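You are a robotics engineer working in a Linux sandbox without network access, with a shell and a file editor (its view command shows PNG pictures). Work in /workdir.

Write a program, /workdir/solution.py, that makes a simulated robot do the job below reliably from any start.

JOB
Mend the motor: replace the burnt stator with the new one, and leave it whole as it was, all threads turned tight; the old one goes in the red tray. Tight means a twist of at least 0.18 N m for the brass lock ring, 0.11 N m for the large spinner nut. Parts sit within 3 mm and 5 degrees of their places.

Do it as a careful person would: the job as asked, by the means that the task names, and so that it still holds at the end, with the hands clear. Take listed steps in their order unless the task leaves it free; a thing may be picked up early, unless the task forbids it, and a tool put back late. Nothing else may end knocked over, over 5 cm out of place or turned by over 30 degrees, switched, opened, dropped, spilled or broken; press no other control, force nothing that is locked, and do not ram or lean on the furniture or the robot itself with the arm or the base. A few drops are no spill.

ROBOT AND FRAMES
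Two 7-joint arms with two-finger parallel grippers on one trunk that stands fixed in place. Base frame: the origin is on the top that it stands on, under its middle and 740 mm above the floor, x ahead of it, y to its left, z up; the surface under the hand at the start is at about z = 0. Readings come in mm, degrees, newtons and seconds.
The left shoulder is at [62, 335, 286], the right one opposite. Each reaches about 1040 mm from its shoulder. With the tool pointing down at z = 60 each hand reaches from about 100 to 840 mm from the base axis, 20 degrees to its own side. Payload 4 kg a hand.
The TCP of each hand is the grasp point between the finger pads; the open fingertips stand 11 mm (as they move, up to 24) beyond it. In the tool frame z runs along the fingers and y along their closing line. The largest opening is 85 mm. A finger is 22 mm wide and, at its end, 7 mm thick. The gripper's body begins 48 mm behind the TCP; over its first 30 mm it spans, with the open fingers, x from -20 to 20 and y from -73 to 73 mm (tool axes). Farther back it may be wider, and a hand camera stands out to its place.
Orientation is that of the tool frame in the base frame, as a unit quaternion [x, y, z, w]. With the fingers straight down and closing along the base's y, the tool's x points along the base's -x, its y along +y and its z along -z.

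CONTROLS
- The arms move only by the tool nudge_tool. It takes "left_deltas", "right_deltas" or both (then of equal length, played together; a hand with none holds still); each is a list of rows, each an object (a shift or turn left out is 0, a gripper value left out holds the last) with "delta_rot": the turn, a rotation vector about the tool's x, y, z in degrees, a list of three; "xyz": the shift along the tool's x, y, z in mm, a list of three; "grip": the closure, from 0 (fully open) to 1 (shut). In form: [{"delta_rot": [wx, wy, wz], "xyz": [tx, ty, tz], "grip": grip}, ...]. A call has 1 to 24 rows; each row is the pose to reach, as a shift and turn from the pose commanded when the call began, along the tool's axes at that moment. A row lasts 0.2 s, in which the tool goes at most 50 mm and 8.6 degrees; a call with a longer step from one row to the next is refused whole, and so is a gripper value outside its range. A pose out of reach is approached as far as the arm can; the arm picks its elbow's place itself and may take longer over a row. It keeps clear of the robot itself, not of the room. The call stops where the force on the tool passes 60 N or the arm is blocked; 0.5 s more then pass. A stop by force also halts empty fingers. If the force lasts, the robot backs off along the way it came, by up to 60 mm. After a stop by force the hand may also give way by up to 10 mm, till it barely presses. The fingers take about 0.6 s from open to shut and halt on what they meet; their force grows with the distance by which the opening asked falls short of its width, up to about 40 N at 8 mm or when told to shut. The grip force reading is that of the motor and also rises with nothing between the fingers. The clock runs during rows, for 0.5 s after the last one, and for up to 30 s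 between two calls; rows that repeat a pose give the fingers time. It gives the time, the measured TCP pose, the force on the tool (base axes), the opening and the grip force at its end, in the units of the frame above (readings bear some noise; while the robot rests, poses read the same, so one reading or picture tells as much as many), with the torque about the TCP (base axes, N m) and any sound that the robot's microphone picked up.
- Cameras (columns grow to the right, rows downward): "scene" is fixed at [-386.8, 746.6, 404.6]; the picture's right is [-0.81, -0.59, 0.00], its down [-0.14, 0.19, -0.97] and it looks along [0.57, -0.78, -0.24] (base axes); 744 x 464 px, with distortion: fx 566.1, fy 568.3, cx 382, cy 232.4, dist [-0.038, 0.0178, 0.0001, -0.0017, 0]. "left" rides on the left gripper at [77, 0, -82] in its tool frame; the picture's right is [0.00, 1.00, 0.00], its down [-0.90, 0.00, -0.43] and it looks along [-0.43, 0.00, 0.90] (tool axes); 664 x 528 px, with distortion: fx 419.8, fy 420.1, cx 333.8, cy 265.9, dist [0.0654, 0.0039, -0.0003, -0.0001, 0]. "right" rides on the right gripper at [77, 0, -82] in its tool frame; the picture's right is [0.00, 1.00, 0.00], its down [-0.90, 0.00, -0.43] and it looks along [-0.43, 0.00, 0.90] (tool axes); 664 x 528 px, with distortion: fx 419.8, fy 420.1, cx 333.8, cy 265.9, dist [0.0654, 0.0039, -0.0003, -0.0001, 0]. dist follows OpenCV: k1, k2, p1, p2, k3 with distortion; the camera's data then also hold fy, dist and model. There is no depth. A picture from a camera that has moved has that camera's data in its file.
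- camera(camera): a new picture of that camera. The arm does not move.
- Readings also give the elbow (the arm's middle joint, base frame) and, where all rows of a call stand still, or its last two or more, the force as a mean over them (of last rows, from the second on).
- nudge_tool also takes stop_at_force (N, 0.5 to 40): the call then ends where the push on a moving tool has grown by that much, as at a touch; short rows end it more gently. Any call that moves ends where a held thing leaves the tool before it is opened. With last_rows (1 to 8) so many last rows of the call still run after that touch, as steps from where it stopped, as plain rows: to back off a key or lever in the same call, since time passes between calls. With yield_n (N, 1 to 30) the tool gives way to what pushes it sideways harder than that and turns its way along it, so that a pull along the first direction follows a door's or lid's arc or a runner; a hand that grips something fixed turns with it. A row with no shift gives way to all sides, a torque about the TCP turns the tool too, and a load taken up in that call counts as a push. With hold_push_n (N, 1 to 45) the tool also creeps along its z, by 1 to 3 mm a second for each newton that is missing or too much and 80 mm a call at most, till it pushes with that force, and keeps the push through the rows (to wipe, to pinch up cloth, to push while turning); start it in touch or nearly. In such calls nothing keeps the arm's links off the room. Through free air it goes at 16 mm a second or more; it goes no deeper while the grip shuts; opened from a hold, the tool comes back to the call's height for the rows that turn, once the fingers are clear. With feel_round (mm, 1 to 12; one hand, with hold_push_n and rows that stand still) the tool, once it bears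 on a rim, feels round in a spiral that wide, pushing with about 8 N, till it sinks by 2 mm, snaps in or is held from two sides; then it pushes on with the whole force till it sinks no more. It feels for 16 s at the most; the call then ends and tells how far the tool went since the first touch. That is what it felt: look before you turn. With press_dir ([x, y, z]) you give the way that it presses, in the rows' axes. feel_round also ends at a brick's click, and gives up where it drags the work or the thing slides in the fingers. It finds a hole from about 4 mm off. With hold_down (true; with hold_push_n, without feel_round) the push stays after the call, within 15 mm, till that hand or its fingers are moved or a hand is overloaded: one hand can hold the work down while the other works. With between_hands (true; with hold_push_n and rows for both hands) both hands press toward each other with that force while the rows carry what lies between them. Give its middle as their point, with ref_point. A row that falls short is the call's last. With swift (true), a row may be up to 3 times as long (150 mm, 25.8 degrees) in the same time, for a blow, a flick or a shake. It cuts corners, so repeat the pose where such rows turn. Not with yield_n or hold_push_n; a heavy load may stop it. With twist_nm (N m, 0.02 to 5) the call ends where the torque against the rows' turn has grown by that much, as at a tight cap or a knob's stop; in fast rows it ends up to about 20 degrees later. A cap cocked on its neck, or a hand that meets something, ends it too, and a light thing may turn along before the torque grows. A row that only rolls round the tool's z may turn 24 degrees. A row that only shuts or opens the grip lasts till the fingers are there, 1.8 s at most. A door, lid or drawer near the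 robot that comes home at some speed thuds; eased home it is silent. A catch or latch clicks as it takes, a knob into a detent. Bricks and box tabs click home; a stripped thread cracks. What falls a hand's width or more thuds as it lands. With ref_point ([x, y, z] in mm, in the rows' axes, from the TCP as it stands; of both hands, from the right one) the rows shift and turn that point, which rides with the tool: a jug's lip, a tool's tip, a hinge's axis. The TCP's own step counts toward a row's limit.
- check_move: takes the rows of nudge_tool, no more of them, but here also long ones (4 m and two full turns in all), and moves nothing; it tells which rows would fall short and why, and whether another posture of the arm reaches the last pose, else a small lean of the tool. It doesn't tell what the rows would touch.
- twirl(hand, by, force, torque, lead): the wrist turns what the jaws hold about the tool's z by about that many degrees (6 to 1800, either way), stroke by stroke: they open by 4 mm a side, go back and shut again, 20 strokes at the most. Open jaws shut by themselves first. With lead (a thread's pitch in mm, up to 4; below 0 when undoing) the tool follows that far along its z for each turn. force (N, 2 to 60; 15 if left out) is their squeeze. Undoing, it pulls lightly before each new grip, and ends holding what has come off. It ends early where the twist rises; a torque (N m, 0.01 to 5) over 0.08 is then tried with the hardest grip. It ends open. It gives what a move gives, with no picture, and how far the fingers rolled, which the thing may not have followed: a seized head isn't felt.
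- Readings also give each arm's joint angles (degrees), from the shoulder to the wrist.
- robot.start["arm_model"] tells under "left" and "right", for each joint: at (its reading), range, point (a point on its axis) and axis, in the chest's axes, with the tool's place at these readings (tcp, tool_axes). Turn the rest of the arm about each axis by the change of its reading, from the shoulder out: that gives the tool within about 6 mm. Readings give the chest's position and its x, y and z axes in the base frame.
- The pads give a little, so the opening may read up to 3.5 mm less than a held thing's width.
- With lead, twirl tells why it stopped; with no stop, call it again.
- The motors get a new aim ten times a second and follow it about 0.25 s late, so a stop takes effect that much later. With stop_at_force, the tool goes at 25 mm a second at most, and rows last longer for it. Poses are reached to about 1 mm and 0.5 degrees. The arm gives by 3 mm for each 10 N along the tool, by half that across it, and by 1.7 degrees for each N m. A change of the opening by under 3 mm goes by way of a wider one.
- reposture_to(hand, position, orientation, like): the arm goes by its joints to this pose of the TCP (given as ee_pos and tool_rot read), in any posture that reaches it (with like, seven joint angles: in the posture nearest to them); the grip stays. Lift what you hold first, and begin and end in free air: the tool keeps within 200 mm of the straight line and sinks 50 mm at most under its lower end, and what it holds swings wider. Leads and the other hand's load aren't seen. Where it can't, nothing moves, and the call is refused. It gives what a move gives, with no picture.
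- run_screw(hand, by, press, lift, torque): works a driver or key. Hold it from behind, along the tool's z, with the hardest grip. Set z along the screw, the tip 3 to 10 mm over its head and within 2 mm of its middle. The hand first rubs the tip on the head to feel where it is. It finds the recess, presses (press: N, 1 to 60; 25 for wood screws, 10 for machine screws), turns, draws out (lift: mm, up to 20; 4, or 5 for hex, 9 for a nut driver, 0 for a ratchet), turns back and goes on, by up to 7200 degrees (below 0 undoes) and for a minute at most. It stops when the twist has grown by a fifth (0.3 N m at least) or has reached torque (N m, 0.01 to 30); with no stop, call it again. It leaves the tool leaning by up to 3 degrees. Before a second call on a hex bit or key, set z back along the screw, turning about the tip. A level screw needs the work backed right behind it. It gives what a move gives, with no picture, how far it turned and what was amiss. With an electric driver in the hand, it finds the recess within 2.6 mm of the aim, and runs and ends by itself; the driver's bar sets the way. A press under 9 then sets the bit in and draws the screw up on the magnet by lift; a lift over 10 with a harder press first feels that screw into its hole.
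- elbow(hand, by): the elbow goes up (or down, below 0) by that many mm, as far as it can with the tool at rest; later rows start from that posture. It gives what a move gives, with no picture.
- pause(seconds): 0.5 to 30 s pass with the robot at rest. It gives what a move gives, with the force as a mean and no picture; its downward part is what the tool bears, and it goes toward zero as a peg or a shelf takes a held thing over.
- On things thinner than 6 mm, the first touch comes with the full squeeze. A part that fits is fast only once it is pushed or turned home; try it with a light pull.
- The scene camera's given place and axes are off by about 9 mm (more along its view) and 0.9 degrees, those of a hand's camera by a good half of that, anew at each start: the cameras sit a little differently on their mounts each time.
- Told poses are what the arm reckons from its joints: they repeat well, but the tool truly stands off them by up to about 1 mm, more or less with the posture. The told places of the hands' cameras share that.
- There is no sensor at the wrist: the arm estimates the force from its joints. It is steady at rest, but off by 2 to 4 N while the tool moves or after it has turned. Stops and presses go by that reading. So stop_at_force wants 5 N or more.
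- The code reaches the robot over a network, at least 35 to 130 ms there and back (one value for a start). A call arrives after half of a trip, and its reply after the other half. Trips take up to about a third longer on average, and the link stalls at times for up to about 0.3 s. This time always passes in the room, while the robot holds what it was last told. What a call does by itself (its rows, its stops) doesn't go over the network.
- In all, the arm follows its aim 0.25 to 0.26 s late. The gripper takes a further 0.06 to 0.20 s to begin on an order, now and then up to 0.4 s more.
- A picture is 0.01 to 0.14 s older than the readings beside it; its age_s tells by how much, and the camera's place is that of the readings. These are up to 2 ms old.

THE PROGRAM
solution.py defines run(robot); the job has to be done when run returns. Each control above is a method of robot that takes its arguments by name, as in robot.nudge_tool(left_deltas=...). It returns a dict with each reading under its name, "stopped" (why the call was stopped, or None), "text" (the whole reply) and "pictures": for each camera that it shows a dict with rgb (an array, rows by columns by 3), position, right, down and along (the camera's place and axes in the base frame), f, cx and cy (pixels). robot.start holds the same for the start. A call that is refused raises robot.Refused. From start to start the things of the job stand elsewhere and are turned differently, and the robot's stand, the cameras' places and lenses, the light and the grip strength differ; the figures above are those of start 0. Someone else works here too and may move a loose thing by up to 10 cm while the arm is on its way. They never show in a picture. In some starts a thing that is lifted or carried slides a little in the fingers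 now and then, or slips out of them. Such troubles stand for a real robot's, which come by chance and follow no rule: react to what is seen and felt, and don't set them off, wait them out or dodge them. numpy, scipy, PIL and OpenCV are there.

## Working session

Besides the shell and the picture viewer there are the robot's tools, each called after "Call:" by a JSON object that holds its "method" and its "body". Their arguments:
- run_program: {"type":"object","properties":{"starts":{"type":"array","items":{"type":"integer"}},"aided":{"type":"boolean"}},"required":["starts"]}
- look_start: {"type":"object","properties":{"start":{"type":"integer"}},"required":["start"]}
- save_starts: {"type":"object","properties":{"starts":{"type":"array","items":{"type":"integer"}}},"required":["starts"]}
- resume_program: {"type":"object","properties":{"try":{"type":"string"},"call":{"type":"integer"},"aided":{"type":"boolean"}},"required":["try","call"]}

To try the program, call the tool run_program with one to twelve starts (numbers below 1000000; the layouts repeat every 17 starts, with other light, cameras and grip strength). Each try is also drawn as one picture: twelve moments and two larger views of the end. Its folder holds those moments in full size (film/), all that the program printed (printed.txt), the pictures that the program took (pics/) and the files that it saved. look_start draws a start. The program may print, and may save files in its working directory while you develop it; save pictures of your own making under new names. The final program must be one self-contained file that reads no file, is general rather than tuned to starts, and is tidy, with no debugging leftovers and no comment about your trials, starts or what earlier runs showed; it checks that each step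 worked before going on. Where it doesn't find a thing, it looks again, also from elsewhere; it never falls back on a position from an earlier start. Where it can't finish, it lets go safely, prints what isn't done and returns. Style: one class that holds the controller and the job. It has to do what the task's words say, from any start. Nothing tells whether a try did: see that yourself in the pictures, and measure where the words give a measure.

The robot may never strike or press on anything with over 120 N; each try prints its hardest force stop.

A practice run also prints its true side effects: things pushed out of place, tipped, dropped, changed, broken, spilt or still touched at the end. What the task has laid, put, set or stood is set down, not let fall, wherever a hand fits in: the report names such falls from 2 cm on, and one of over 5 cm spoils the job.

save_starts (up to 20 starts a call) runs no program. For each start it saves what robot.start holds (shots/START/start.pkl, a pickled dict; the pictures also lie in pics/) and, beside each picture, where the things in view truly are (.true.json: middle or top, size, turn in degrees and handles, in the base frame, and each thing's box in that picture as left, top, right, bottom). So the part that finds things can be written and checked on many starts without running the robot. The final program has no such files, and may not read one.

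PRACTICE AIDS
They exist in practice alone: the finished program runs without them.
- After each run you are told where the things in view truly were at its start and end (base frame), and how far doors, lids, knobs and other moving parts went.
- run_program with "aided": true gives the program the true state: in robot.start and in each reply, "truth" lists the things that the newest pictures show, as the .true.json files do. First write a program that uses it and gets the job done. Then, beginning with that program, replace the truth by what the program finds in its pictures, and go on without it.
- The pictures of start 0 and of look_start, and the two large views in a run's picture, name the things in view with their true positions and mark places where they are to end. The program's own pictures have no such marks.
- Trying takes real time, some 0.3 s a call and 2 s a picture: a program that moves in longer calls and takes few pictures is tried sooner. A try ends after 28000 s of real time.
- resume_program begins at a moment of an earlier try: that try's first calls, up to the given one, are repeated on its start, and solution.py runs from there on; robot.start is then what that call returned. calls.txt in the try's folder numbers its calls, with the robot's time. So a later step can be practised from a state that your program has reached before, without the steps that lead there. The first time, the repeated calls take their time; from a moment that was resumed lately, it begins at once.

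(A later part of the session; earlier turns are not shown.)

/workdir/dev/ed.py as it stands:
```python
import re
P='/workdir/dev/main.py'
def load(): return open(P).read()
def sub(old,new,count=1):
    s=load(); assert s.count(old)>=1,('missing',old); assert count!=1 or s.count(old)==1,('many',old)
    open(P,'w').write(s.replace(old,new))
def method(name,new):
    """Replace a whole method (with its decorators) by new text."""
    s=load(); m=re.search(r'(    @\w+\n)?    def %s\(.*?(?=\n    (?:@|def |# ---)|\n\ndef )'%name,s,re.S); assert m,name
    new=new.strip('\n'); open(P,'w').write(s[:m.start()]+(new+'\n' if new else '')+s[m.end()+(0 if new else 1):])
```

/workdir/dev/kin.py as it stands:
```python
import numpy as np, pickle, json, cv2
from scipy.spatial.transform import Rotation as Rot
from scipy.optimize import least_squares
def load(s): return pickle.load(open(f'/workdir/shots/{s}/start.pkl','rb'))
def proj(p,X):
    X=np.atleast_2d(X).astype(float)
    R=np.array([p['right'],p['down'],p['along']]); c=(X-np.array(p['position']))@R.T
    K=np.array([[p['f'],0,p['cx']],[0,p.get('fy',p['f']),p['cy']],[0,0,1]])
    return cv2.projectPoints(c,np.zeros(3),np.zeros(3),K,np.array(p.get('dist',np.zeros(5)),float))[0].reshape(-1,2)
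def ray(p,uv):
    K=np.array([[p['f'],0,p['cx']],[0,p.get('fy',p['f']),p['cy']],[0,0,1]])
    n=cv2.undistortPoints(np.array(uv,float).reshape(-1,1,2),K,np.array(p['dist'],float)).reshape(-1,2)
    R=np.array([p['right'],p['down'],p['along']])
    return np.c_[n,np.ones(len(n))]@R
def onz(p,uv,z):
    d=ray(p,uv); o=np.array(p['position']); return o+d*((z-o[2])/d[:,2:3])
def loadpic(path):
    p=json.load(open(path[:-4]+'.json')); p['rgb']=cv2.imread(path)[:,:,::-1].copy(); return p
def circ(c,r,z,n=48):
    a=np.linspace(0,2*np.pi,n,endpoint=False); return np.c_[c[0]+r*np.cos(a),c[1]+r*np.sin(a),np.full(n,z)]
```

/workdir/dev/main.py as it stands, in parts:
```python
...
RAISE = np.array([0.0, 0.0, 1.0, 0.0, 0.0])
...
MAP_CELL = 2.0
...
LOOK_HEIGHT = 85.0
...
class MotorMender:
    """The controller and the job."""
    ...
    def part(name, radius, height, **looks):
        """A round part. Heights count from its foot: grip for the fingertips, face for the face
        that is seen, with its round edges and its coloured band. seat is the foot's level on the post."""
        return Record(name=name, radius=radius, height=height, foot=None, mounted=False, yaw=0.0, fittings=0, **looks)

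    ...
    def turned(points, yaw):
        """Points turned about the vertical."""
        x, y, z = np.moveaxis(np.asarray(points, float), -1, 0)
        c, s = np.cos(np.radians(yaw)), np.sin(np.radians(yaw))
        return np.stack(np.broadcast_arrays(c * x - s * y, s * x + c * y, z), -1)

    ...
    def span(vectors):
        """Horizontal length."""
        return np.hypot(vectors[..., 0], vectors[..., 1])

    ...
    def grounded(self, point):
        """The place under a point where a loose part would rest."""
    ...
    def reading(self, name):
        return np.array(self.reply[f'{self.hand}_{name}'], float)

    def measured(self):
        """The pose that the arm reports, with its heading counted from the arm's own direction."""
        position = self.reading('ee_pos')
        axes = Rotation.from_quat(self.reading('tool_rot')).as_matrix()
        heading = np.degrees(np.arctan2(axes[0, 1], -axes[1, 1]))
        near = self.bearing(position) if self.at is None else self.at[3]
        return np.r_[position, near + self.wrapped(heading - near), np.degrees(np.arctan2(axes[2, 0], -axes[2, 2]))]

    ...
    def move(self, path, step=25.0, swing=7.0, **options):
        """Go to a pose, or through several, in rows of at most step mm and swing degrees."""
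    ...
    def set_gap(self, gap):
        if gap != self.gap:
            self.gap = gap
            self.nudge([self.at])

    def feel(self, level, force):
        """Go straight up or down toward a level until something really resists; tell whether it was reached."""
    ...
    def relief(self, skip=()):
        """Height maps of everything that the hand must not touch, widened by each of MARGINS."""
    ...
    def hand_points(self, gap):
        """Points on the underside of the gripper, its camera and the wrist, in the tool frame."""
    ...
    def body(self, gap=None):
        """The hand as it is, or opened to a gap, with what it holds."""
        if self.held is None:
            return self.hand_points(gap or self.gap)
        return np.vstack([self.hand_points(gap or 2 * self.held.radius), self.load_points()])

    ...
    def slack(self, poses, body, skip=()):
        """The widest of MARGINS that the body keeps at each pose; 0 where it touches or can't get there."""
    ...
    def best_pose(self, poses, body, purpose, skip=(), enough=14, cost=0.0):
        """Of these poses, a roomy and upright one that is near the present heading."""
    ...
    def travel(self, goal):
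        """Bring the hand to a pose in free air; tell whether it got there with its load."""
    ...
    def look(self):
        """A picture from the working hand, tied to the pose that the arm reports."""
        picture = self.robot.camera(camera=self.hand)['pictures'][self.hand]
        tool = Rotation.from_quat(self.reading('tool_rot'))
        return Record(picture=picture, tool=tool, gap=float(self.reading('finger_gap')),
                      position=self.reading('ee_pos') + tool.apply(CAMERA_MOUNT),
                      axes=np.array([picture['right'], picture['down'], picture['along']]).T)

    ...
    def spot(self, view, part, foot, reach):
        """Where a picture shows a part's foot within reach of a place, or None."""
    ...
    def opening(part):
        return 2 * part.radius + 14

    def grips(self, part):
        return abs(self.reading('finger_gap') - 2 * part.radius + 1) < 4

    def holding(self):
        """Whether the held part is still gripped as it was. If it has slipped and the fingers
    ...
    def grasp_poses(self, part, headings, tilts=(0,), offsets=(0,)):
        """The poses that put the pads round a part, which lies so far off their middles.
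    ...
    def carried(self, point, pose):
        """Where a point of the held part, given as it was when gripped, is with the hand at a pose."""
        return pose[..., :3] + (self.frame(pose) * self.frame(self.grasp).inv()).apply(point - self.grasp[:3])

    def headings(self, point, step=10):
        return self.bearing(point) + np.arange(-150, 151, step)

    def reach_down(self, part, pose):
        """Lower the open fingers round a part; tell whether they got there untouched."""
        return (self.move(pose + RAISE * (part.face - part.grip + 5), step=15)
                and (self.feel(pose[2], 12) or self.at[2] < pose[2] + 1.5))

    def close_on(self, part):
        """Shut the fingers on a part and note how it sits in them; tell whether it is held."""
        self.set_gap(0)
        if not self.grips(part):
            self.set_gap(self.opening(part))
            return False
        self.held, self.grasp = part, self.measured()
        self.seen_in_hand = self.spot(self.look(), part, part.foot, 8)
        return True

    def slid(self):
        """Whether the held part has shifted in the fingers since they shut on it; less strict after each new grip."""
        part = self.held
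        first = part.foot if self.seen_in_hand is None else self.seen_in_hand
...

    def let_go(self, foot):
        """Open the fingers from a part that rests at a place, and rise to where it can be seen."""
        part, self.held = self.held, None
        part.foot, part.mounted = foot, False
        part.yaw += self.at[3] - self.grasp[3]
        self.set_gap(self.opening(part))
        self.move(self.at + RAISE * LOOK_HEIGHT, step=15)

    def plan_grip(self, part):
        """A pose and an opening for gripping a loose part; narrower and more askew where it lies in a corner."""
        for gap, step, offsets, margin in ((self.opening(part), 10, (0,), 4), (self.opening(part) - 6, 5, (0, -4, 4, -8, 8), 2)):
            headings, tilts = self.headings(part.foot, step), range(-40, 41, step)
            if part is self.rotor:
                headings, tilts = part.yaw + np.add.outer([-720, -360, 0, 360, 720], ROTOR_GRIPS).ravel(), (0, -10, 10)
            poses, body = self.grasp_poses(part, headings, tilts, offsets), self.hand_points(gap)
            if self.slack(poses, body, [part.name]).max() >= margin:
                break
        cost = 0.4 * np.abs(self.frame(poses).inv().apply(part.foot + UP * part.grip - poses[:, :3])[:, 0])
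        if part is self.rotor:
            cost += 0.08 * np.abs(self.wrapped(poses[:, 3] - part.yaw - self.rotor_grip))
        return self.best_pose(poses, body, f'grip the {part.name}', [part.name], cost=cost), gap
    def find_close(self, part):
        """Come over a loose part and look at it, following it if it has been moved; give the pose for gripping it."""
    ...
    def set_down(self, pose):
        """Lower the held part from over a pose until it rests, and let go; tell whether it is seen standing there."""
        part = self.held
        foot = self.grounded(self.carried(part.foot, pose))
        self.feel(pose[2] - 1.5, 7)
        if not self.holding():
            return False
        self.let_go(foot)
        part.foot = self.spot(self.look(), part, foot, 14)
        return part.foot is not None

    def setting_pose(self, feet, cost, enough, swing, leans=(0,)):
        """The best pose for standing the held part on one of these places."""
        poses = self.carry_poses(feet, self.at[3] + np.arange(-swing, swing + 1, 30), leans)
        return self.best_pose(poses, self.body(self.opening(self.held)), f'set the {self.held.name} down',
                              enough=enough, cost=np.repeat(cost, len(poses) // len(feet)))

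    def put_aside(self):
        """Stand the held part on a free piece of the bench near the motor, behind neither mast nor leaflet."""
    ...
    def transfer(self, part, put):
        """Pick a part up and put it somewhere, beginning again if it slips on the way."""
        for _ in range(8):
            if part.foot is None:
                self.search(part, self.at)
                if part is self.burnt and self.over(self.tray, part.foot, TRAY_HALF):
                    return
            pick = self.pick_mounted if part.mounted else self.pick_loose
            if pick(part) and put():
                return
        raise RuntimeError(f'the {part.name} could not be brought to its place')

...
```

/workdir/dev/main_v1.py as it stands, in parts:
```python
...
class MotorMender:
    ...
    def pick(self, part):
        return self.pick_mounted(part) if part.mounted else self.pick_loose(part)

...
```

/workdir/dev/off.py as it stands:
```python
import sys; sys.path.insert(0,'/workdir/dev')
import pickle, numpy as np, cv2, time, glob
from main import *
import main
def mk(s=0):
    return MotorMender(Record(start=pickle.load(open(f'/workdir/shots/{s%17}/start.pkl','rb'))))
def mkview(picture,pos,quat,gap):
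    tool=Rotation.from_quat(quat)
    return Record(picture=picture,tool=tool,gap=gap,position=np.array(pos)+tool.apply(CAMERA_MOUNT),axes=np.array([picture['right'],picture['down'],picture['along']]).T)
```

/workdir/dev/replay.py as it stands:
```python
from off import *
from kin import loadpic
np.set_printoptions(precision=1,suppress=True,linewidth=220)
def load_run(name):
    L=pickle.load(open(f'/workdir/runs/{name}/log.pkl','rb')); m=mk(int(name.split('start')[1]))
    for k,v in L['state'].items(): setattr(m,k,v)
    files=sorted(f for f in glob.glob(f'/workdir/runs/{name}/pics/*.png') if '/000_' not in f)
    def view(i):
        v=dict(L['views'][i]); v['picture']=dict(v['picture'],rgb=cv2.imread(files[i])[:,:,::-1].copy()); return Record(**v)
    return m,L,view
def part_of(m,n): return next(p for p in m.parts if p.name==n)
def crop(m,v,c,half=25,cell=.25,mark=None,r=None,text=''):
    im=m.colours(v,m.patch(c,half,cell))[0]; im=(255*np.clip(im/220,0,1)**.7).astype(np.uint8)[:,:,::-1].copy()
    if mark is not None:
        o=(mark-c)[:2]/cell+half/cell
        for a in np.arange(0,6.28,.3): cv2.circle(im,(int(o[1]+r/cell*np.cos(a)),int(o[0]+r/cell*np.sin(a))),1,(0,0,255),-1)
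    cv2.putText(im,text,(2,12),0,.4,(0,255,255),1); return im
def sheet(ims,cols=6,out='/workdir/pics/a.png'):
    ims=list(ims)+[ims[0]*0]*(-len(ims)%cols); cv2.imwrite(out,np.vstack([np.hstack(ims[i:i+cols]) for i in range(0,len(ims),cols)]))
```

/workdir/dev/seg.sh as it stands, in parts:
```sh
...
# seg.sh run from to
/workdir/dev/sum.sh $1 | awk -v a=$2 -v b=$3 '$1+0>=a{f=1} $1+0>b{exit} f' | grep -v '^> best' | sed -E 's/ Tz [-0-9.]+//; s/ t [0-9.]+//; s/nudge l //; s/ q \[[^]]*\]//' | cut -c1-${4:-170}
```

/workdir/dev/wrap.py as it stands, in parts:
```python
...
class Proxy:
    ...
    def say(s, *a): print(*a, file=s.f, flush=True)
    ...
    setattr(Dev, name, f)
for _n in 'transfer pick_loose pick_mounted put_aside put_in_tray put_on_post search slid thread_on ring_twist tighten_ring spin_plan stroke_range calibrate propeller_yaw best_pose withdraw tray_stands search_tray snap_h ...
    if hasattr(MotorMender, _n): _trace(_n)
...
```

Call:
{"method": "run_program", "body": {"starts": [51,52,53,54,55,56,57,58,59,60,61,65], "aided": true}}

```text
start 51: the program ran to its end; ended at 441 s after 241 calls; force stops 0; side effects: none; picture: runs/027_start51/film.png
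truly, at the start (base frame, mm): new stator middle [19.0, -188.0, 9.0], turned 93.0 degrees; long propeller middle [160.0, -100.0, 86.0], turned -75.0 degrees; blue washer middle [160.0, -100.0, 93.0], turned -90.0 degrees; rotor bell middle [160.0, -100.0, 71.0], turned -90.0 degrees; large spinner nut middle [160.0, -100.0, 108.0], turned -90.0 degrees; leaflet middle [382.0, -109.0, 133.0], turned -82.0 degrees; red tray middle [395.0, 269.0, 14.0], turned 138.0 degrees; orange wire reel middle [530.0, -660.0, 25.0], turned -90.0 degrees
truly, at the end (base frame, mm): new stator middle [159.0, -100.0, 48.0], turned 150.0 degrees; white spacer collar middle [160.0, -101.0, 60.0], turned -99.0 degrees; long propeller middle [160.0, -100.0, 86.0], turned -76.0 degrees; blue washer middle [160.0, -100.0, 93.0], turned -91.0 degrees; brass lock ring middle [160.0, -100.0, 67.0], turned -38.0 degrees; rotor bell middle [160.0, -100.0, 71.0], turned -91.0 degrees; large spinner nut middle [160.0, -100.0, 108.0], turned -91.0 degrees; burnt stator middle [395.0, 270.0, 13.0], turned -121.0 degrees; leaflet middle [382.0, -109.0, 133.0], turned -82.0 degrees
The lock ring held 0.42 N m.
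The spinner nut held 0.15 N m.
The motor is mended.
calls 241 pics 32 cpu 28

start 52: the program ran to its end; ended at 491 s after 284 calls; force stops 0; side effects: none; picture: runs/027_start52/film.png
truly, at the start (base frame, mm): new stator middle [-1.0, -220.0, 9.0], turned 156.0 degrees; long propeller middle [160.0, -100.0, 86.0], turned -75.0 degrees; blue washer middle [160.0, -100.0, 93.0], turned -90.0 degrees; rotor bell middle [160.0, -100.0, 71.0], turned -90.0 degrees; large spinner nut middle [160.0, -100.0, 108.0], turned -90.0 degrees; scrap top [388.0, 253.0, 4.0], turned 149.0 degrees; orange wire reel middle [530.0, -660.0, 25.0], turned -90.0 degrees; leaflet middle [327.0, -166.0, 133.0], turned -90.0 degrees; red tray middle [388.0, 253.0, 14.0], turned 149.0 degrees
truly, at the end (base frame, mm): new stator middle [160.0, -100.0, 48.0], turned -84.0 degrees; white spacer collar middle [161.0, -100.0, 60.0], turned -36.0 degrees; long propeller middle [160.0, -100.0, 86.0], turned -76.0 degrees; blue washer middle [160.0, -100.0, 93.0], turned -91.0 degrees; brass lock ring middle [160.0, -100.0, 67.0], turned -14.0 degrees; rotor bell middle [160.0, -100.0, 71.0], turned -91.0 degrees; large spinner nut middle [160.0, -100.0, 108.0], turned -91.0 degrees; burnt stator middle [387.0, 251.0, 13.0], turned -141.0 degrees; scrap top [388.0, 253.0, 4.0], turned 149.0 degrees; leaflet middle [327.0, -166.0, 133.0], turned -90.0 degrees
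The lock ring held 0.29 N m.
The spinner nut held 0.15 N m.
The motor is mended.
calls 284 pics 35 cpu 30

start 53: the program ran to its end; ended at 458 s after 246 calls; force stops 0; side effects: none; picture: runs/027_start53/film.png
truly, at the start (base frame, mm): new stator middle [233.0, -245.0, 9.0], turned 145.0 degrees; long propeller middle [160.0, -100.0, 86.0], turned -75.0 degrees; rotor bell middle [160.0, -100.0, 71.0], turned -90.0 degrees; large spinner nut middle [160.0, -100.0, 108.0], turned -90.0 degrees; scrap top [417.0, 235.0, 4.0], turned 175.0 degrees; leaflet middle [431.0, -95.0, 133.0], turned -95.0 degrees; red tray middle [417.0, 235.0, 14.0], turned 175.0 degrees; orange wire reel middle [530.0, -660.0, 25.0], turned -90.0 degrees
truly, at the end (base frame, mm): new stator middle [160.0, -100.0, 48.0], turned 141.0 degrees; white spacer collar middle [160.0, -100.0, 60.0], turned 16.0 degrees; long propeller middle [160.0, -100.0, 86.0], turned -76.0 degrees; blue washer middle [160.0, -100.0, 93.0], turned -91.0 degrees; brass lock ring middle [160.0, -100.0, 67.0], turned -18.0 degrees; rotor bell middle [160.0, -100.0, 71.0], turned -91.0 degrees; large spinner nut middle [160.0, -100.0, 108.0], turned -91.0 degrees; burnt stator middle [417.0, 236.0, 13.0], turned 59.0 degrees; leaflet middle [431.0, -95.0, 133.0], turned -95.0 degrees
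The lock ring held 0.40 N m.
The spinner nut held 0.15 N m.
The motor is mended.
calls 246 pics 35 cpu 30

start 54: the program ran to its end; ended at 417 s after 233 calls; force stops 0; side effects: none; picture: runs/027_start54/film.png
truly, at the start (base frame, mm): new stator middle [148.0, -181.0, 9.0], turned 175.0 degrees; long propeller middle [160.0, 0.0, 86.0], turned -75.0 degrees; rotor bell middle [160.0, 0.0, 71.0], turned -90.0 degrees; large spinner nut middle [160.0, 0.0, 108.0], turned -90.0 degrees; burnt stator middle [160.0, 0.0, 48.0], turned -90.0 degrees; scrap top [353.0, 284.0, 4.0], turned 175.0 degrees; leaflet middle [422.0, -13.0, 133.0], turned -83.0 degrees; red tray middle [353.0, 284.0, 14.0], turned 175.0 degrees
truly, at the end (base frame, mm): new stator middle [160.0, 0.0, 48.0], turned -179.0 degrees; white spacer collar middle [160.0, -1.0, 60.0], turned -97.0 degrees; long propeller middle [160.0, 0.0, 86.0], turned -76.0 degrees; blue washer middle [160.0, 0.0, 93.0], turned -91.0 degrees; brass lock ring middle [160.0, 0.0, 67.0], turned -65.0 degrees; rotor bell middle [160.0, 0.0, 71.0], turned -91.0 degrees; large spinner nut middle [160.0, 0.0, 108.0], turned -90.0 degrees; burnt stator middle [353.0, 284.0, 13.0], turned 61.0 degrees; leaflet middle [422.0, -13.0, 133.0], turned -83.0 degrees; red tray middle [353.0, 284.0, 14.0], turned 175.0 degrees
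The lock ring held 0.23 N m.
The spinner nut held 0.15 N m.
The motor is mended.
calls 233 pics 32 cpu 28

start 55: the program ran to its end; ended at 459 s after 250 calls; force stops 0; side effects: none; picture: runs/027_start55/film.png
truly, at the start (base frame, mm): new stator middle [36.0, -190.0, 9.0], turned -73.0 degrees; long propeller middle [160.0, 0.0, 86.0], turned -75.0 degrees; blue washer middle [160.0, 0.0, 93.0], turned -90.0 degrees; rotor bell middle [160.0, 0.0, 71.0], turned -90.0 degrees; large spinner nut middle [160.0, 0.0, 108.0], turned -90.0 degrees; scrap top [405.0, 252.0, 4.0], turned 139.0 degrees; leaflet middle [443.0, -114.0, 133.0], turned -84.0 degrees; red tray middle [405.0, 252.0, 14.0], turned 139.0 degrees
truly, at the end (base frame, mm): new stator middle [160.0, 0.0, 48.0], turned -124.0 degrees; white spacer collar middle [160.0, 0.0, 60.0], turned -81.0 degrees; long propeller middle [160.0, 0.0, 86.0], turned -76.0 degrees; blue washer middle [160.0, 0.0, 93.0], turned -91.0 degrees; brass lock ring middle [160.0, 0.0, 67.0], turned -139.0 degrees; rotor bell middle [160.0, 0.0, 71.0], turned -91.0 degrees; large spinner nut middle [160.0, 0.0, 108.0], turned -91.0 degrees; burnt stator middle [404.0, 252.0, 13.0], turned 30.0 degrees; scrap top [405.0, 252.0, 4.0], turned 139.0 degrees; leaflet middle [443.0, -114.0, 133.0], turned -84.0 degrees; red tray middle [405.0, 252.0, 14.0], turned 139.0 degrees
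The lock ring held 0.23 N m.
The spinner nut held 0.15 N m.
The motor is mended.
calls 250 pics 35 cpu 31

start 56: the program ran to its end; ended at 262 s after 138 calls; force stops 0; side effects: none; picture: runs/027_start56/film.png
truly, at the start (base frame, mm): long propeller middle [160.0, -100.0, 86.0], turned -75.0 degrees; blue washer middle [160.0, -100.0, 93.0], turned -90.0 degrees; rotor bell middle [160.0, -100.0, 71.0], turned -90.0 degrees; large spinner nut middle [160.0, -100.0, 108.0], turned -90.0 degrees; leaflet middle [408.0, -210.0, 133.0], turned -98.0 degrees; red tray middle [417.0, 265.0, 14.0], turned 134.0 degrees; orange wire reel middle [530.0, -660.0, 25.0], turned -90.0 degrees
truly, at the end (base frame, mm): new stator middle [214.0, -268.0, 9.0], turned 24.0 degrees; white spacer collar middle [160.0, -100.0, 60.0], turned -90.0 degrees; long propeller middle [262.0, -86.0, 49.0], turned -75.0 degrees; blue washer middle [262.0, -86.0, 56.0], turned -90.0 degrees; brass lock ring middle [118.0, -118.0, 22.0], turned 27.0 degrees; rotor bell middle [262.0, -86.0, 34.0], turned -90.0 degrees; large spinner nut middle [262.0, -86.0, 71.0], turned -90.0 degrees; burnt stator middle [160.0, -100.0, 48.0], turned -90.0 degrees; leaflet middle [408.0, -210.0, 133.0], turned -98.0 degrees
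Stopped: the lock ring could not be brought to its place. Not done: take the lock ring off, take the collar off, put the burnt stator in the tray, fit the new stator, fit the collar, fit the lock ring, tighten the lock ring, fit the rotor, tighten the spinner nut.
calls 138 pics 20 cpu 25

start 57: the program ran to its end; ended at 475 s after 281 calls; force stops 0; side effects: none; picture: runs/027_start57/film.png
truly, at the start (base frame, mm): new stator middle [85.0, -239.0, 9.0], turned -104.0 degrees; long propeller middle [110.0, -50.0, 86.0], turned -75.0 degrees; rotor bell middle [110.0, -50.0, 71.0], turned -90.0 degrees; large spinner nut middle [110.0, -50.0, 108.0], turned -90.0 degrees; scrap top [331.0, 305.0, 4.0], turned 139.0 degrees; leaflet middle [403.0, -47.0, 133.0], turned -73.0 degrees; red tray middle [331.0, 305.0, 14.0], turned 139.0 degrees
truly, at the end (base frame, mm): new stator middle [110.0, -50.0, 48.0], turned 135.0 degrees; white spacer collar middle [110.0, -50.0, 60.0], turned -109.0 degrees; long propeller middle [110.0, -50.0, 86.0], turned -76.0 degrees; blue washer middle [110.0, -50.0, 93.0], turned -91.0 degrees; brass lock ring middle [110.0, -50.0, 67.0], turned -124.0 degrees; rotor bell middle [110.0, -50.0, 71.0], turned -91.0 degrees; large spinner nut middle [110.0, -50.0, 108.0], turned -90.0 degrees; burnt stator middle [331.0, 306.0, 13.0], turned 30.0 degrees; scrap top [331.0, 305.0, 4.0], turned 139.0 degrees; leaflet middle [403.0, -47.0, 133.0], turned -73.0 degrees
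The lock ring held 0.34 N m.
The spinner nut held 0.15 N m.
The motor is mended.
calls 281 pics 32 cpu 28

start 58: the program ran to its end; ended at 449 s after 236 calls; force stops 0; side effects: none; picture: runs/027_start58/film.png
truly, at the start (base frame, mm): new stator middle [21.0, -212.0, 9.0], turned 48.0 degrees; long propeller middle [160.0, 0.0, 86.0], turned -75.0 degrees; blue washer middle [160.0, 0.0, 93.0], turned -90.0 degrees; rotor bell middle [160.0, 0.0, 71.0], turned -90.0 degrees; large spinner nut middle [160.0, 0.0, 108.0], turned -90.0 degrees; scrap top [438.0, 409.0, 4.0], turned -162.0 degrees; red tray middle [438.0, 409.0, 14.0], turned -162.0 degrees; leaflet middle [370.0, 14.0, 133.0], turned -96.0 degrees; purple stock bin middle [500.0, 580.0, 35.0], turned -86.0 degrees
truly, at the end (base frame, mm): new stator middle [160.0, 0.0, 48.0], turned -171.0 degrees; white spacer collar middle [160.0, 0.0, 60.0], turned -117.0 degrees; long propeller middle [160.0, 0.0, 86.0], turned -76.0 degrees; blue washer middle [160.0, 0.0, 93.0], turned -91.0 degrees; brass lock ring middle [160.0, 0.0, 67.0], turned -98.0 degrees; rotor bell middle [160.0, 0.0, 71.0], turned -92.0 degrees; large spinner nut middle [160.0, 0.0, 108.0], turned -90.0 degrees; burnt stator middle [440.0, 408.0, 13.0], turned -90.0 degrees; leaflet middle [370.0, 14.0, 133.0], turned -96.0 degrees
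The lock ring held 0.29 N m.
The spinner nut held 0.15 N m.
The motor is mended.
calls 236 pics 32 cpu 28

start 59: the program ran to its end; ended at 449 s after 235 calls; force stops 0; side effects: none; picture: runs/027_start59/film.png
truly, at the start (base frame, mm): new stator middle [119.0, -231.0, 9.0], turned -96.0 degrees; long propeller middle [160.0, 0.0, 86.0], turned -75.0 degrees; blue washer middle [160.0, 0.0, 93.0], turned -90.0 degrees; rotor bell middle [160.0, 0.0, 71.0], turned -90.0 degrees; large spinner nut middle [160.0, 0.0, 108.0], turned -90.0 degrees; scrap top [358.0, 402.0, 4.0], turned 176.0 degrees; leaflet middle [397.0, -32.0, 133.0], turned -93.0 degrees; red tray middle [358.0, 402.0, 14.0], turned 176.0 degrees
truly, at the end (base frame, mm): new stator middle [160.0, 0.0, 48.0], turned 174.0 degrees; white spacer collar middle [160.0, 0.0, 60.0], turned 173.0 degrees; long propeller middle [160.0, 0.0, 86.0], turned -76.0 degrees; blue washer middle [160.0, 0.0, 93.0], turned -91.0 degrees; brass lock ring middle [160.0, 0.0, 67.0], turned -69.0 degrees; rotor bell middle [160.0, 0.0, 71.0], turned -91.0 degrees; large spinner nut middle [160.0, 0.0, 108.0], turned -91.0 degrees; burnt stator middle [359.0, 402.0, 13.0], turned -90.0 degrees; scrap top [358.0, 403.0, 4.0], turned 176.0 degrees; leaflet middle [397.0, -32.0, 133.0], turned -93.0 degrees
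The lock ring held 0.29 N m.
The spinner nut held 0.15 N m.
The motor is mended.
calls 235 pics 32 cpu 27

start 60: the program ran to its end; ended at 512 s after 288 calls; force stops 0; side effects: none; picture: runs/027_start60/film.png
truly, at the start (base frame, mm): long propeller middle [110.0, 50.0, 86.0], turned -75.0 degrees; blue washer middle [110.0, 50.0, 93.0], turned -90.0 degrees; rotor bell middle [110.0, 50.0, 71.0], turned -90.0 degrees; large spinner nut middle [110.0, 50.0, 108.0], turned -90.0 degrees; scrap top [382.0, 353.0, 4.0], turned 131.0 degrees; leaflet middle [355.0, 14.0, 133.0], turned -96.0 degrees; red tray middle [382.0, 353.0, 14.0], turned 131.0 degrees
truly, at the end (base frame, mm): new stator middle [110.0, 50.0, 48.0], turned -177.0 degrees; white spacer collar middle [110.0, 50.0, 60.0], turned -175.0 degrees; long propeller middle [110.0, 50.0, 86.0], turned -76.0 degrees; blue washer middle [110.0, 50.0, 93.0], turned -91.0 degrees; brass lock ring middle [110.0, 50.0, 67.0], turned -169.0 degrees; rotor bell middle [110.0, 50.0, 71.0], turned -91.0 degrees; large spinner nut middle [110.0, 50.0, 108.0], turned -90.0 degrees; burnt stator middle [383.0, 354.0, 13.0], turned -60.0 degrees; scrap top [382.0, 353.0, 4.0], turned 131.0 degrees; leaflet middle [355.0, 14.0, 133.0], turned -96.0 degrees
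The lock ring held 0.25 N m.
The spinner nut held 0.15 N m.
The motor is mended.
calls 288 pics 32 cpu 28

start 61: the program ran to its end; ended at 424 s after 235 calls; force stops 0; side effects: none; picture: runs/027_start61/film.png
truly, at the start (base frame, mm): new stator middle [156.0, -244.0, 9.0], turned 179.0 degrees; long propeller middle [160.0, -100.0, 86.0], turned -75.0 degrees; rotor bell middle [160.0, -100.0, 71.0], turned -90.0 degrees; large spinner nut middle [160.0, -100.0, 108.0], turned -90.0 degrees; burnt stator middle [160.0, -100.0, 48.0], turned -90.0 degrees; scrap top [441.0, 161.0, 4.0], turned 178.0 degrees; red tray middle [441.0, 161.0, 14.0], turned 178.0 degrees; leaflet middle [365.0, -228.0, 133.0], turned -95.0 degrees; orange wire reel middle [530.0, -660.0, 25.0], turned -90.0 degrees
truly, at the end (base frame, mm): new stator middle [160.0, -100.0, 48.0], turned 142.0 degrees; white spacer collar middle [160.0, -100.0, 60.0], turned 176.0 degrees; long propeller middle [160.0, -100.0, 86.0], turned -78.0 degrees; blue washer middle [160.0, -100.0, 93.0], turned -93.0 degrees; brass lock ring middle [160.0, -100.0, 67.0], turned -17.0 degrees; rotor bell middle [160.0, -100.0, 71.0], turned -93.0 degrees; large spinner nut middle [160.0, -100.0, 108.0], turned -92.0 degrees; burnt stator middle [438.0, 160.0, 13.0], turned -90.0 degrees; leaflet middle [365.0, -228.0, 133.0], turned -95.0 degrees
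The lock ring held 0.31 N m.
The spinner nut held 0.15 N m.
The motor is mended.
calls 235 pics 32 cpu 27

start 65: the program ran to its end; ended at 436 s after 234 calls; force stops 0; side effects: none; picture: runs/027_start65/film.png
truly, at the start (base frame, mm): new stator middle [7.0, -202.0, 9.0], turned -58.0 degrees; long propeller middle [160.0, -200.0, 86.0], turned -75.0 degrees; rotor bell middle [160.0, -200.0, 71.0], turned -90.0 degrees; large spinner nut middle [160.0, -200.0, 108.0], turned -90.0 degrees; scrap top [409.0, 228.0, 4.0], turned 148.0 degrees; leaflet middle [435.0, -173.0, 133.0], turned -87.0 degrees
truly, at the end (base frame, mm): new stator middle [160.0, -200.0, 48.0], turned -2.0 degrees; white spacer collar middle [160.0, -200.0, 60.0], turned -141.0 degrees; long propeller middle [160.0, -200.0, 86.0], turned -77.0 degrees; blue washer middle [160.0, -200.0, 93.0], turned -92.0 degrees; brass lock ring middle [160.0, -200.0, 67.0], turned -58.0 degrees; rotor bell middle [160.0, -200.0, 71.0], turned -92.0 degrees; large spinner nut middle [160.0, -200.0, 108.0], turned -91.0 degrees; burnt stator middle [409.0, 229.0, 13.0], turned -120.0 degrees; scrap top [409.0, 228.0, 4.0], turned 148.0 degrees; leaflet middle [435.0, -173.0, 133.0], turned -87.0 degrees
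The lock ring held 0.33 N m.
The spinner nut held 0.15 N m.
The motor is mended.
calls 234 pics 32 cpu 29
```

```bash
cd /workdir/dev && export OMP_NUM_THREADS=1 && python3 odd.py 027 | cut -c1-130; grep -B4 -A26 -m1 'search lock' ../runs/027_start56/log.txt | grep -v '^> best' | sed -E 's/ Tz [-0-9.]+//; s/ t [0-9.]+//; s/nudge l //; s/ q \[[^]]*\]//' | cut -c1-170; cat > /tmp/a.py <<'E'
import sys,os,re; sys.path.insert(0,'/workdir/dev')
from replay import *
m,L,view=load_run('027_start56')
sheet([view(i).picture['rgb'][:,:,::-1] for i in (10,12)],2)
E
python3 /tmp/a.py
```

```text
027_start51 elbow 0 twists 0.01 -0.04 0.42 0.54
027_start52 elbow 2 twists 0.29 0.00 0.44
      [burnt stator] call 106  stopped in row 17 (left hand): the held thing left the tool; the commanded pose is now the measured
      [burnt stator] < put_in_tray False
      [burnt stator] > search burnt stator
027_start53 elbow 1 twists 0.40 0.43
      [collar] < pick_loose False
      collar pic 21 exp [134.2 -230. 0.] d None true ([229.0, -218.0, 3.0], 0.0, 'tilt', 0, 'ya
      [collar] > search collar
027_start54 elbow 1 twists 0.23 0.43
027_start55 elbow 1 twists 0.31 0.23
      [lock ring] < pick_loose False
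      lock ring pic 25 exp [165.9 -118.4 -0.] d None true ([254.0, -77.0, 5.0], 0.0, 'tilt', 0, 'yaw
      [lock ring] > search lock ring
027_start56 elbow 0 twists 
      [lock ring] call 79  stopped in row 7 (left hand): the held thing left the tool; the commanded pose is now the measured one
      [lock ring] < put_aside False
      [lock ring] > search lock ring
      lock ring pic 11 exp [121.5 -124.8 10.] d [3.8 5.6] true ([121.0, -124.0, 22.0], 5.0, 'tilt', 90, '
      lock ring pic 12 exp [125.3 -119.2 10.] d [-3.9 -0. ] true ([121.0, -124.0, 22.0], 5.0, 'tilt', 90, '
      [lock ring] < pick_loose False
      [lock ring] < pick_loose False
      [lock ring] < pick_loose False
      [lock ring] < pick_loose False
      [lock ring] < pick_loose False
      [lock ring] < pick_loose False
      [lock ring] < pick_loose False
027_start57 elbow 2 twists 0.20 0.34 0.40
027_start58 elbow 2 twists 0.04 0.29 0.35
027_start59 elbow 1 twists 0.29 0.64
027_start60 elbow 1 twists 0.25 0.31
027_start61 elbow 1 twists 0.47 0.31
027_start65 elbow 1 twists 0.33 0.59
      [] call 17  left hand out of reach, approached as far as the arm can: row 9 (row 9: the arm would meet the other arm; sho
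< best_pose [  54.  -150.1   24.8  -41.9    0.1]
79 10  [95.0, -134.2, 62.9] az -26.4 F [-0.1, 0.7, 1.4] gap 0.0 gf 25.0 stopped in row 7 (left hand): the held thing left the tool; the commanded pose is now the measured
< put_aside False
> search lock ring 
80 5  [95.7, -134.4, 151.5] az -26.4 F [-1.7, 0.9, 1.3] gap 0.0 gf 24.1
81 1  [95.7, -134.4, 151.2] az -26.4 F [-1.5, 0.6, 1.1] gap 85.2 gf 0.0
< best_pose [  95.  -134.2  200.   -85.7    0. ]
82 10  [95.5, -134.7, 201.7] az -85.5 F [-0.8, 0.1, 1.8] gap 85.2 gf 0.0
83 camera pic 10
   SPOT lock ring pic 10 exp [ 100.8 -211.3    0. ] reach 253 d [21.4 90. ] true ([121.0, -124.0, 22.0], 5.0, 'tilt', 90, 'yaw', -22.0)
   SPOT lock ring pic 10 exp [ 122.1 -121.2   10. ] reach 10 d [-0.7 -3.5] true ([121.0, -124.0, 22.0], 5.0, 'tilt', 90, 'yaw', -22.0)
> pick_loose lock ring
< best_pose [ 121.5 -124.8   34.8 -142.3    0. ]
84 1  [95.3, -134.7, 201.4] az -85.5 F [0.9, -0.3, 0.8] gap 39.6 gf 0.0
85 10  [121.5, -125.4, 121.2] az -142.1 F [0.6, -0.6, 2.8] gap 39.6 gf 0.0
86 camera pic 11
   SPOT lock ring pic 11 exp [ 121.5 -124.8   10. ] reach 14 d [3.8 5.6] true ([121.0, -124.0, 22.0], 5.0, 'tilt', 90, 'yaw', -22.0)
< best_pose [ 125.3 -119.2   34.8 -141.7    0. ]
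87 2  [125.2, -119.0, 121.0] az -141.5 F [0.8, 0.2, 0.9] gap 39.6 gf 0.0
88 camera pic 12
   SPOT lock ring pic 12 exp [ 125.3 -119.2   10. ] reach 14 d [-3.9 -0. ] true ([121.0, -124.0, 22.0], 5.0, 'tilt', 90, 'yaw', -22.0)
< best_pose [ 121.4 -119.2   34.8 -152.2    0. ]
89 3  [121.3, -119.4, 120.1] az -152.1 F [0.9, -1.1, 2.6] gap 39.6 gf 0.0
90 camera pic 13
   SPOT lock ring pic 13 exp [ 121.4 -119.2   10. ] reach 14 d [-0.9  1.7] true ([121.0, -124.0, 22.0], 5.0, 'tilt', 90, 'yaw', -22.0)
91 6  [120.9, -117.1, 47.7] az -152.1 F [0.0, 0.5, 1.7] gap 39.6 gf 0.1
```

View /workdir/pics/a.png

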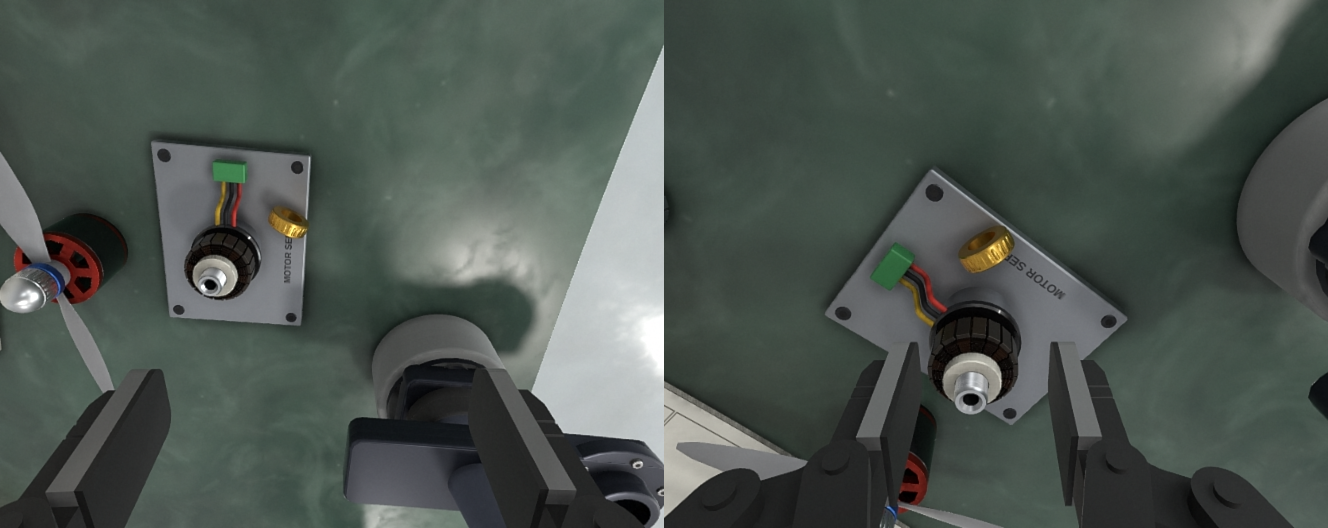

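```bash
cd /workdir/dev && export OMP_NUM_THREADS=1 && python3 - <<'E'
import sys; sys.path.insert(0,'/workdir/dev')
from ed import *
sub("foot=None, mounted=False, yaw=0.0, fittings=0, **looks)","foot=None, yaw=0.0,\n                      mounted=False, on_rim=False, fittings=0, **looks)")
method('grips','''
    def grips(self, part):
        return abs(self.reading('finger_gap') + 1 - (part.height if part.on_rim else 2 * part.radius)) < 4
''')
method('close_on','''
    def close_on(self, part):
        """Shut the fingers on a part and note how it sits in them; tell whether it is held.
        One that has fallen and stands on its rim is pinched by its faces."""
        self.set_gap(0)
        part.on_rim = not part.mounted and part is not self.rotor and 2 < self.reading('finger_gap') < part.height + 3
        if not self.grips(part):
            self.set_gap(self.opening(part))
            return False
        self.held, self.grasp = part, self.measured()
        self.seen_in_hand = self.spot(self.look(), part, part.foot, 8)
        return True
''')
method('let_go','''
    def let_go(self, foot):
        """Open the fingers from a part that rests at a place, and rise to where it can be seen."""
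        part, self.held = self.held, None
        part.foot, part.mounted = foot, False
        part.yaw += self.at[3] - self.grasp[3]
        self.set_gap(self.opening(part))
        if part.on_rim:
            self.tip_over(part)
        self.move(self.at + RAISE * LOOK_HEIGHT, step=15)

    def tip_over(self, part):
        """Lay a part that stands on its rim between the open fingers flat, by pushing its top with one of them."""
        start = self.at + RAISE * 1.4 * part.radius
        ways = self.turned([0, 1, 0], self.at[3] + np.array([0, 180]))
        ends = start + np.pad(ways, ((0, 0), (0, 2))) * (self.gap / 2 + 0.7 * part.radius)
        way = np.argmax(self.slack(ends, self.body(), [part.name]))
        self.move([start, ends[way]], step=5)
        part.foot, part.on_rim = part.foot + ways[way] * (part.radius + part.height / 2), False
''')
sub("        part.foot = self.spot(self.look(), part, foot, 14)\n","        part.foot = self.spot(self.look(), part, part.foot, 14)\n")
sub("""            if pick(part) and put():
                return
""","""            if not pick(part):
                continue
            if part.on_rim:
                self.put_aside()
            elif put():
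                return
""")
E
sed -i "s/tighten_nut check_work/tighten_nut tip_over/" wrap.py
cat > e6.py <<'E'

_transfer = MotorMender.transfer
def stand_up(s, part):
    s.robot.say('STAND', part.name)
    s.find_close(part)
    pose = s.best_pose(np.vstack([s.grasp_poses(part, s.headings(part.foot, 5), [t], [o]) for t, o in ((-45, 8), (45, -8))]), s.hand_points(s.opening(part)), 'x', [part.name])
    s.travel(pose + RAISE * 60)
    if not (s.reach_down(part, pose) and s.close_on(part)): s.move(s.at + 60 * RAISE); return
    s.move(s.at + 50 * RAISE)
    room = ndimage.distance_transform_edt(s.bare & (s.relief()[0] == 0))[::8, ::8] * MAP_CELL
    feet = s.cells[::8, ::8]; away = s.span(feet - part.foot); k = (room > 45) & (away < 200) & (feet[..., 0] > 40)
    pose = s.setting_pose(feet[k], 0.05 * away[k], 14, 60, [-2 * pose[4]])
    s.travel(pose + RAISE * 30); s.feel(pose[2] - 1, 7)
    s.let_go(s.grounded(s.carried(part.foot, pose))); part.foot = None
    s.robot.say('STOOD', part.name)
def transfer(s, part, put):
    if s.motor.centre[1] > -50 and put == s.put_on_post and part is not s.rotor:
        try: stand_up(s, part)
        except RuntimeError as e:
            s.robot.say('FAILED', e)
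            if s.held: s.put_aside()
    return _transfer(s, part, put)
MotorMender.transfer = transfer
E
cat main.py wrap.py e6.py > ../solution.py
```

```text
(no output)
```

Call:
{"method": "run_program", "body": {"starts": [56,54,59], "aided": true}}

```text
start 56: the program ran to its end; ended at 494 s after 269 calls; force stops 0; side effects: none; picture: runs/028_start56/film.png
truly, at the start (base frame, mm): long propeller middle [160.0, -100.0, 86.0], turned -75.0 degrees; blue washer middle [160.0, -100.0, 93.0], turned -90.0 degrees; rotor bell middle [160.0, -100.0, 71.0], turned -90.0 degrees; large spinner nut middle [160.0, -100.0, 108.0], turned -90.0 degrees; leaflet middle [408.0, -210.0, 133.0], turned -98.0 degrees; red tray middle [417.0, 265.0, 14.0], turned 134.0 degrees; orange wire reel middle [530.0, -660.0, 25.0], turned -90.0 degrees
truly, at the end (base frame, mm): new stator middle [160.0, -100.0, 48.0], turned -123.0 degrees; white spacer collar middle [161.0, -100.0, 60.0], turned -48.0 degrees; long propeller middle [160.0, -100.0, 86.0], turned -77.0 degrees; blue washer middle [160.0, -100.0, 93.0], turned -92.0 degrees; brass lock ring middle [160.0, -100.0, 67.0], turned -18.0 degrees; rotor bell middle [160.0, -100.0, 71.0], turned -91.0 degrees; large spinner nut middle [160.0, -100.0, 108.0], turned -91.0 degrees; burnt stator middle [418.0, 266.0, 13.0], turned -121.0 degrees; leaflet middle [408.0, -210.0, 133.0], turned -98.0 degrees
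The lock ring held 0.37 N m.
The spinner nut held 0.15 N m.
The motor is mended.
calls 269 pics 35 cpu 29

start 54: the program ran to its end; ended at 292 s after 155 calls; force stops 0; side effects: none; picture: runs/028_start54/film.png
truly, at the start (base frame, mm): new stator middle [148.0, -181.0, 9.0], turned 175.0 degrees; long propeller middle [160.0, 0.0, 86.0], turned -75.0 degrees; rotor bell middle [160.0, 0.0, 71.0], turned -90.0 degrees; large spinner nut middle [160.0, 0.0, 108.0], turned -90.0 degrees; burnt stator middle [160.0, 0.0, 48.0], turned -90.0 degrees; scrap top [353.0, 284.0, 4.0], turned 175.0 degrees; leaflet middle [422.0, -13.0, 133.0], turned -83.0 degrees; red tray middle [353.0, 284.0, 14.0], turned 175.0 degrees
truly, at the end (base frame, mm): new stator middle [92.0, -157.0, 19.0], turned -140.0 degrees; white spacer collar middle [166.0, -118.0, 3.0], turned -126.0 degrees; long propeller middle [262.0, -70.0, 49.0], turned -75.0 degrees; blue washer middle [262.0, -70.0, 56.0], turned -90.0 degrees; brass lock ring middle [230.0, 122.0, 5.0], turned -16.0 degrees; rotor bell middle [262.0, -70.0, 34.0], turned -90.0 degrees; large spinner nut middle [262.0, -70.0, 71.0], turned -90.0 degrees; burnt stator middle [354.0, 284.0, 13.0], turned 60.0 degrees; scrap top [353.0, 284.0, 4.0], turned 175.0 degrees; leaflet middle [422.0, -13.0, 133.0], turned -83.0 degrees
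Stopped: the new stator was not found. Not done: fit the new stator, fit the collar, fit the lock ring, tighten the lock ring, fit the rotor, tighten the spinner nut.
calls 155 pics 28 cpu 30

start 59: the program ran to its end; ended at 263 s after 130 calls; force stops 0; side effects: none; picture: runs/028_start59/film.png
truly, at the start (base frame, mm): new stator middle [119.0, -231.0, 9.0], turned -96.0 degrees; long propeller middle [160.0, 0.0, 86.0], turned -75.0 degrees; blue washer middle [160.0, 0.0, 93.0], turned -90.0 degrees; rotor bell middle [160.0, 0.0, 71.0], turned -90.0 degrees; large spinner nut middle [160.0, 0.0, 108.0], turned -90.0 degrees; scrap top [358.0, 402.0, 4.0], turned 176.0 degrees; leaflet middle [397.0, -32.0, 133.0], turned -93.0 degrees; red tray middle [358.0, 402.0, 14.0], turned 176.0 degrees
truly, at the end (base frame, mm): new stator middle [188.0, -233.0, 9.0], turned -96.0 degrees; white spacer collar middle [102.0, -151.0, 3.0], turned -154.0 degrees; long propeller middle [182.0, -118.0, 49.0], turned -45.0 degrees; blue washer middle [182.0, -118.0, 56.0], turned -60.0 degrees; rotor bell middle [182.0, -118.0, 34.0], turned -60.0 degrees; large spinner nut middle [182.0, -118.0, 71.0], turned -60.0 degrees; burnt stator middle [359.0, 401.0, 13.0], turned -90.0 degrees; scrap top [358.0, 402.0, 4.0], turned 176.0 degrees; leaflet middle [397.0, -32.0, 133.0], turned -93.0 degrees
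Stopped: the arm was stopped on its way. Not done: fit the new stator, fit the collar, fit the lock ring, tighten the lock ring, fit the rotor, tighten the spinner nut.
calls 130 pics 17 cpu 21
```

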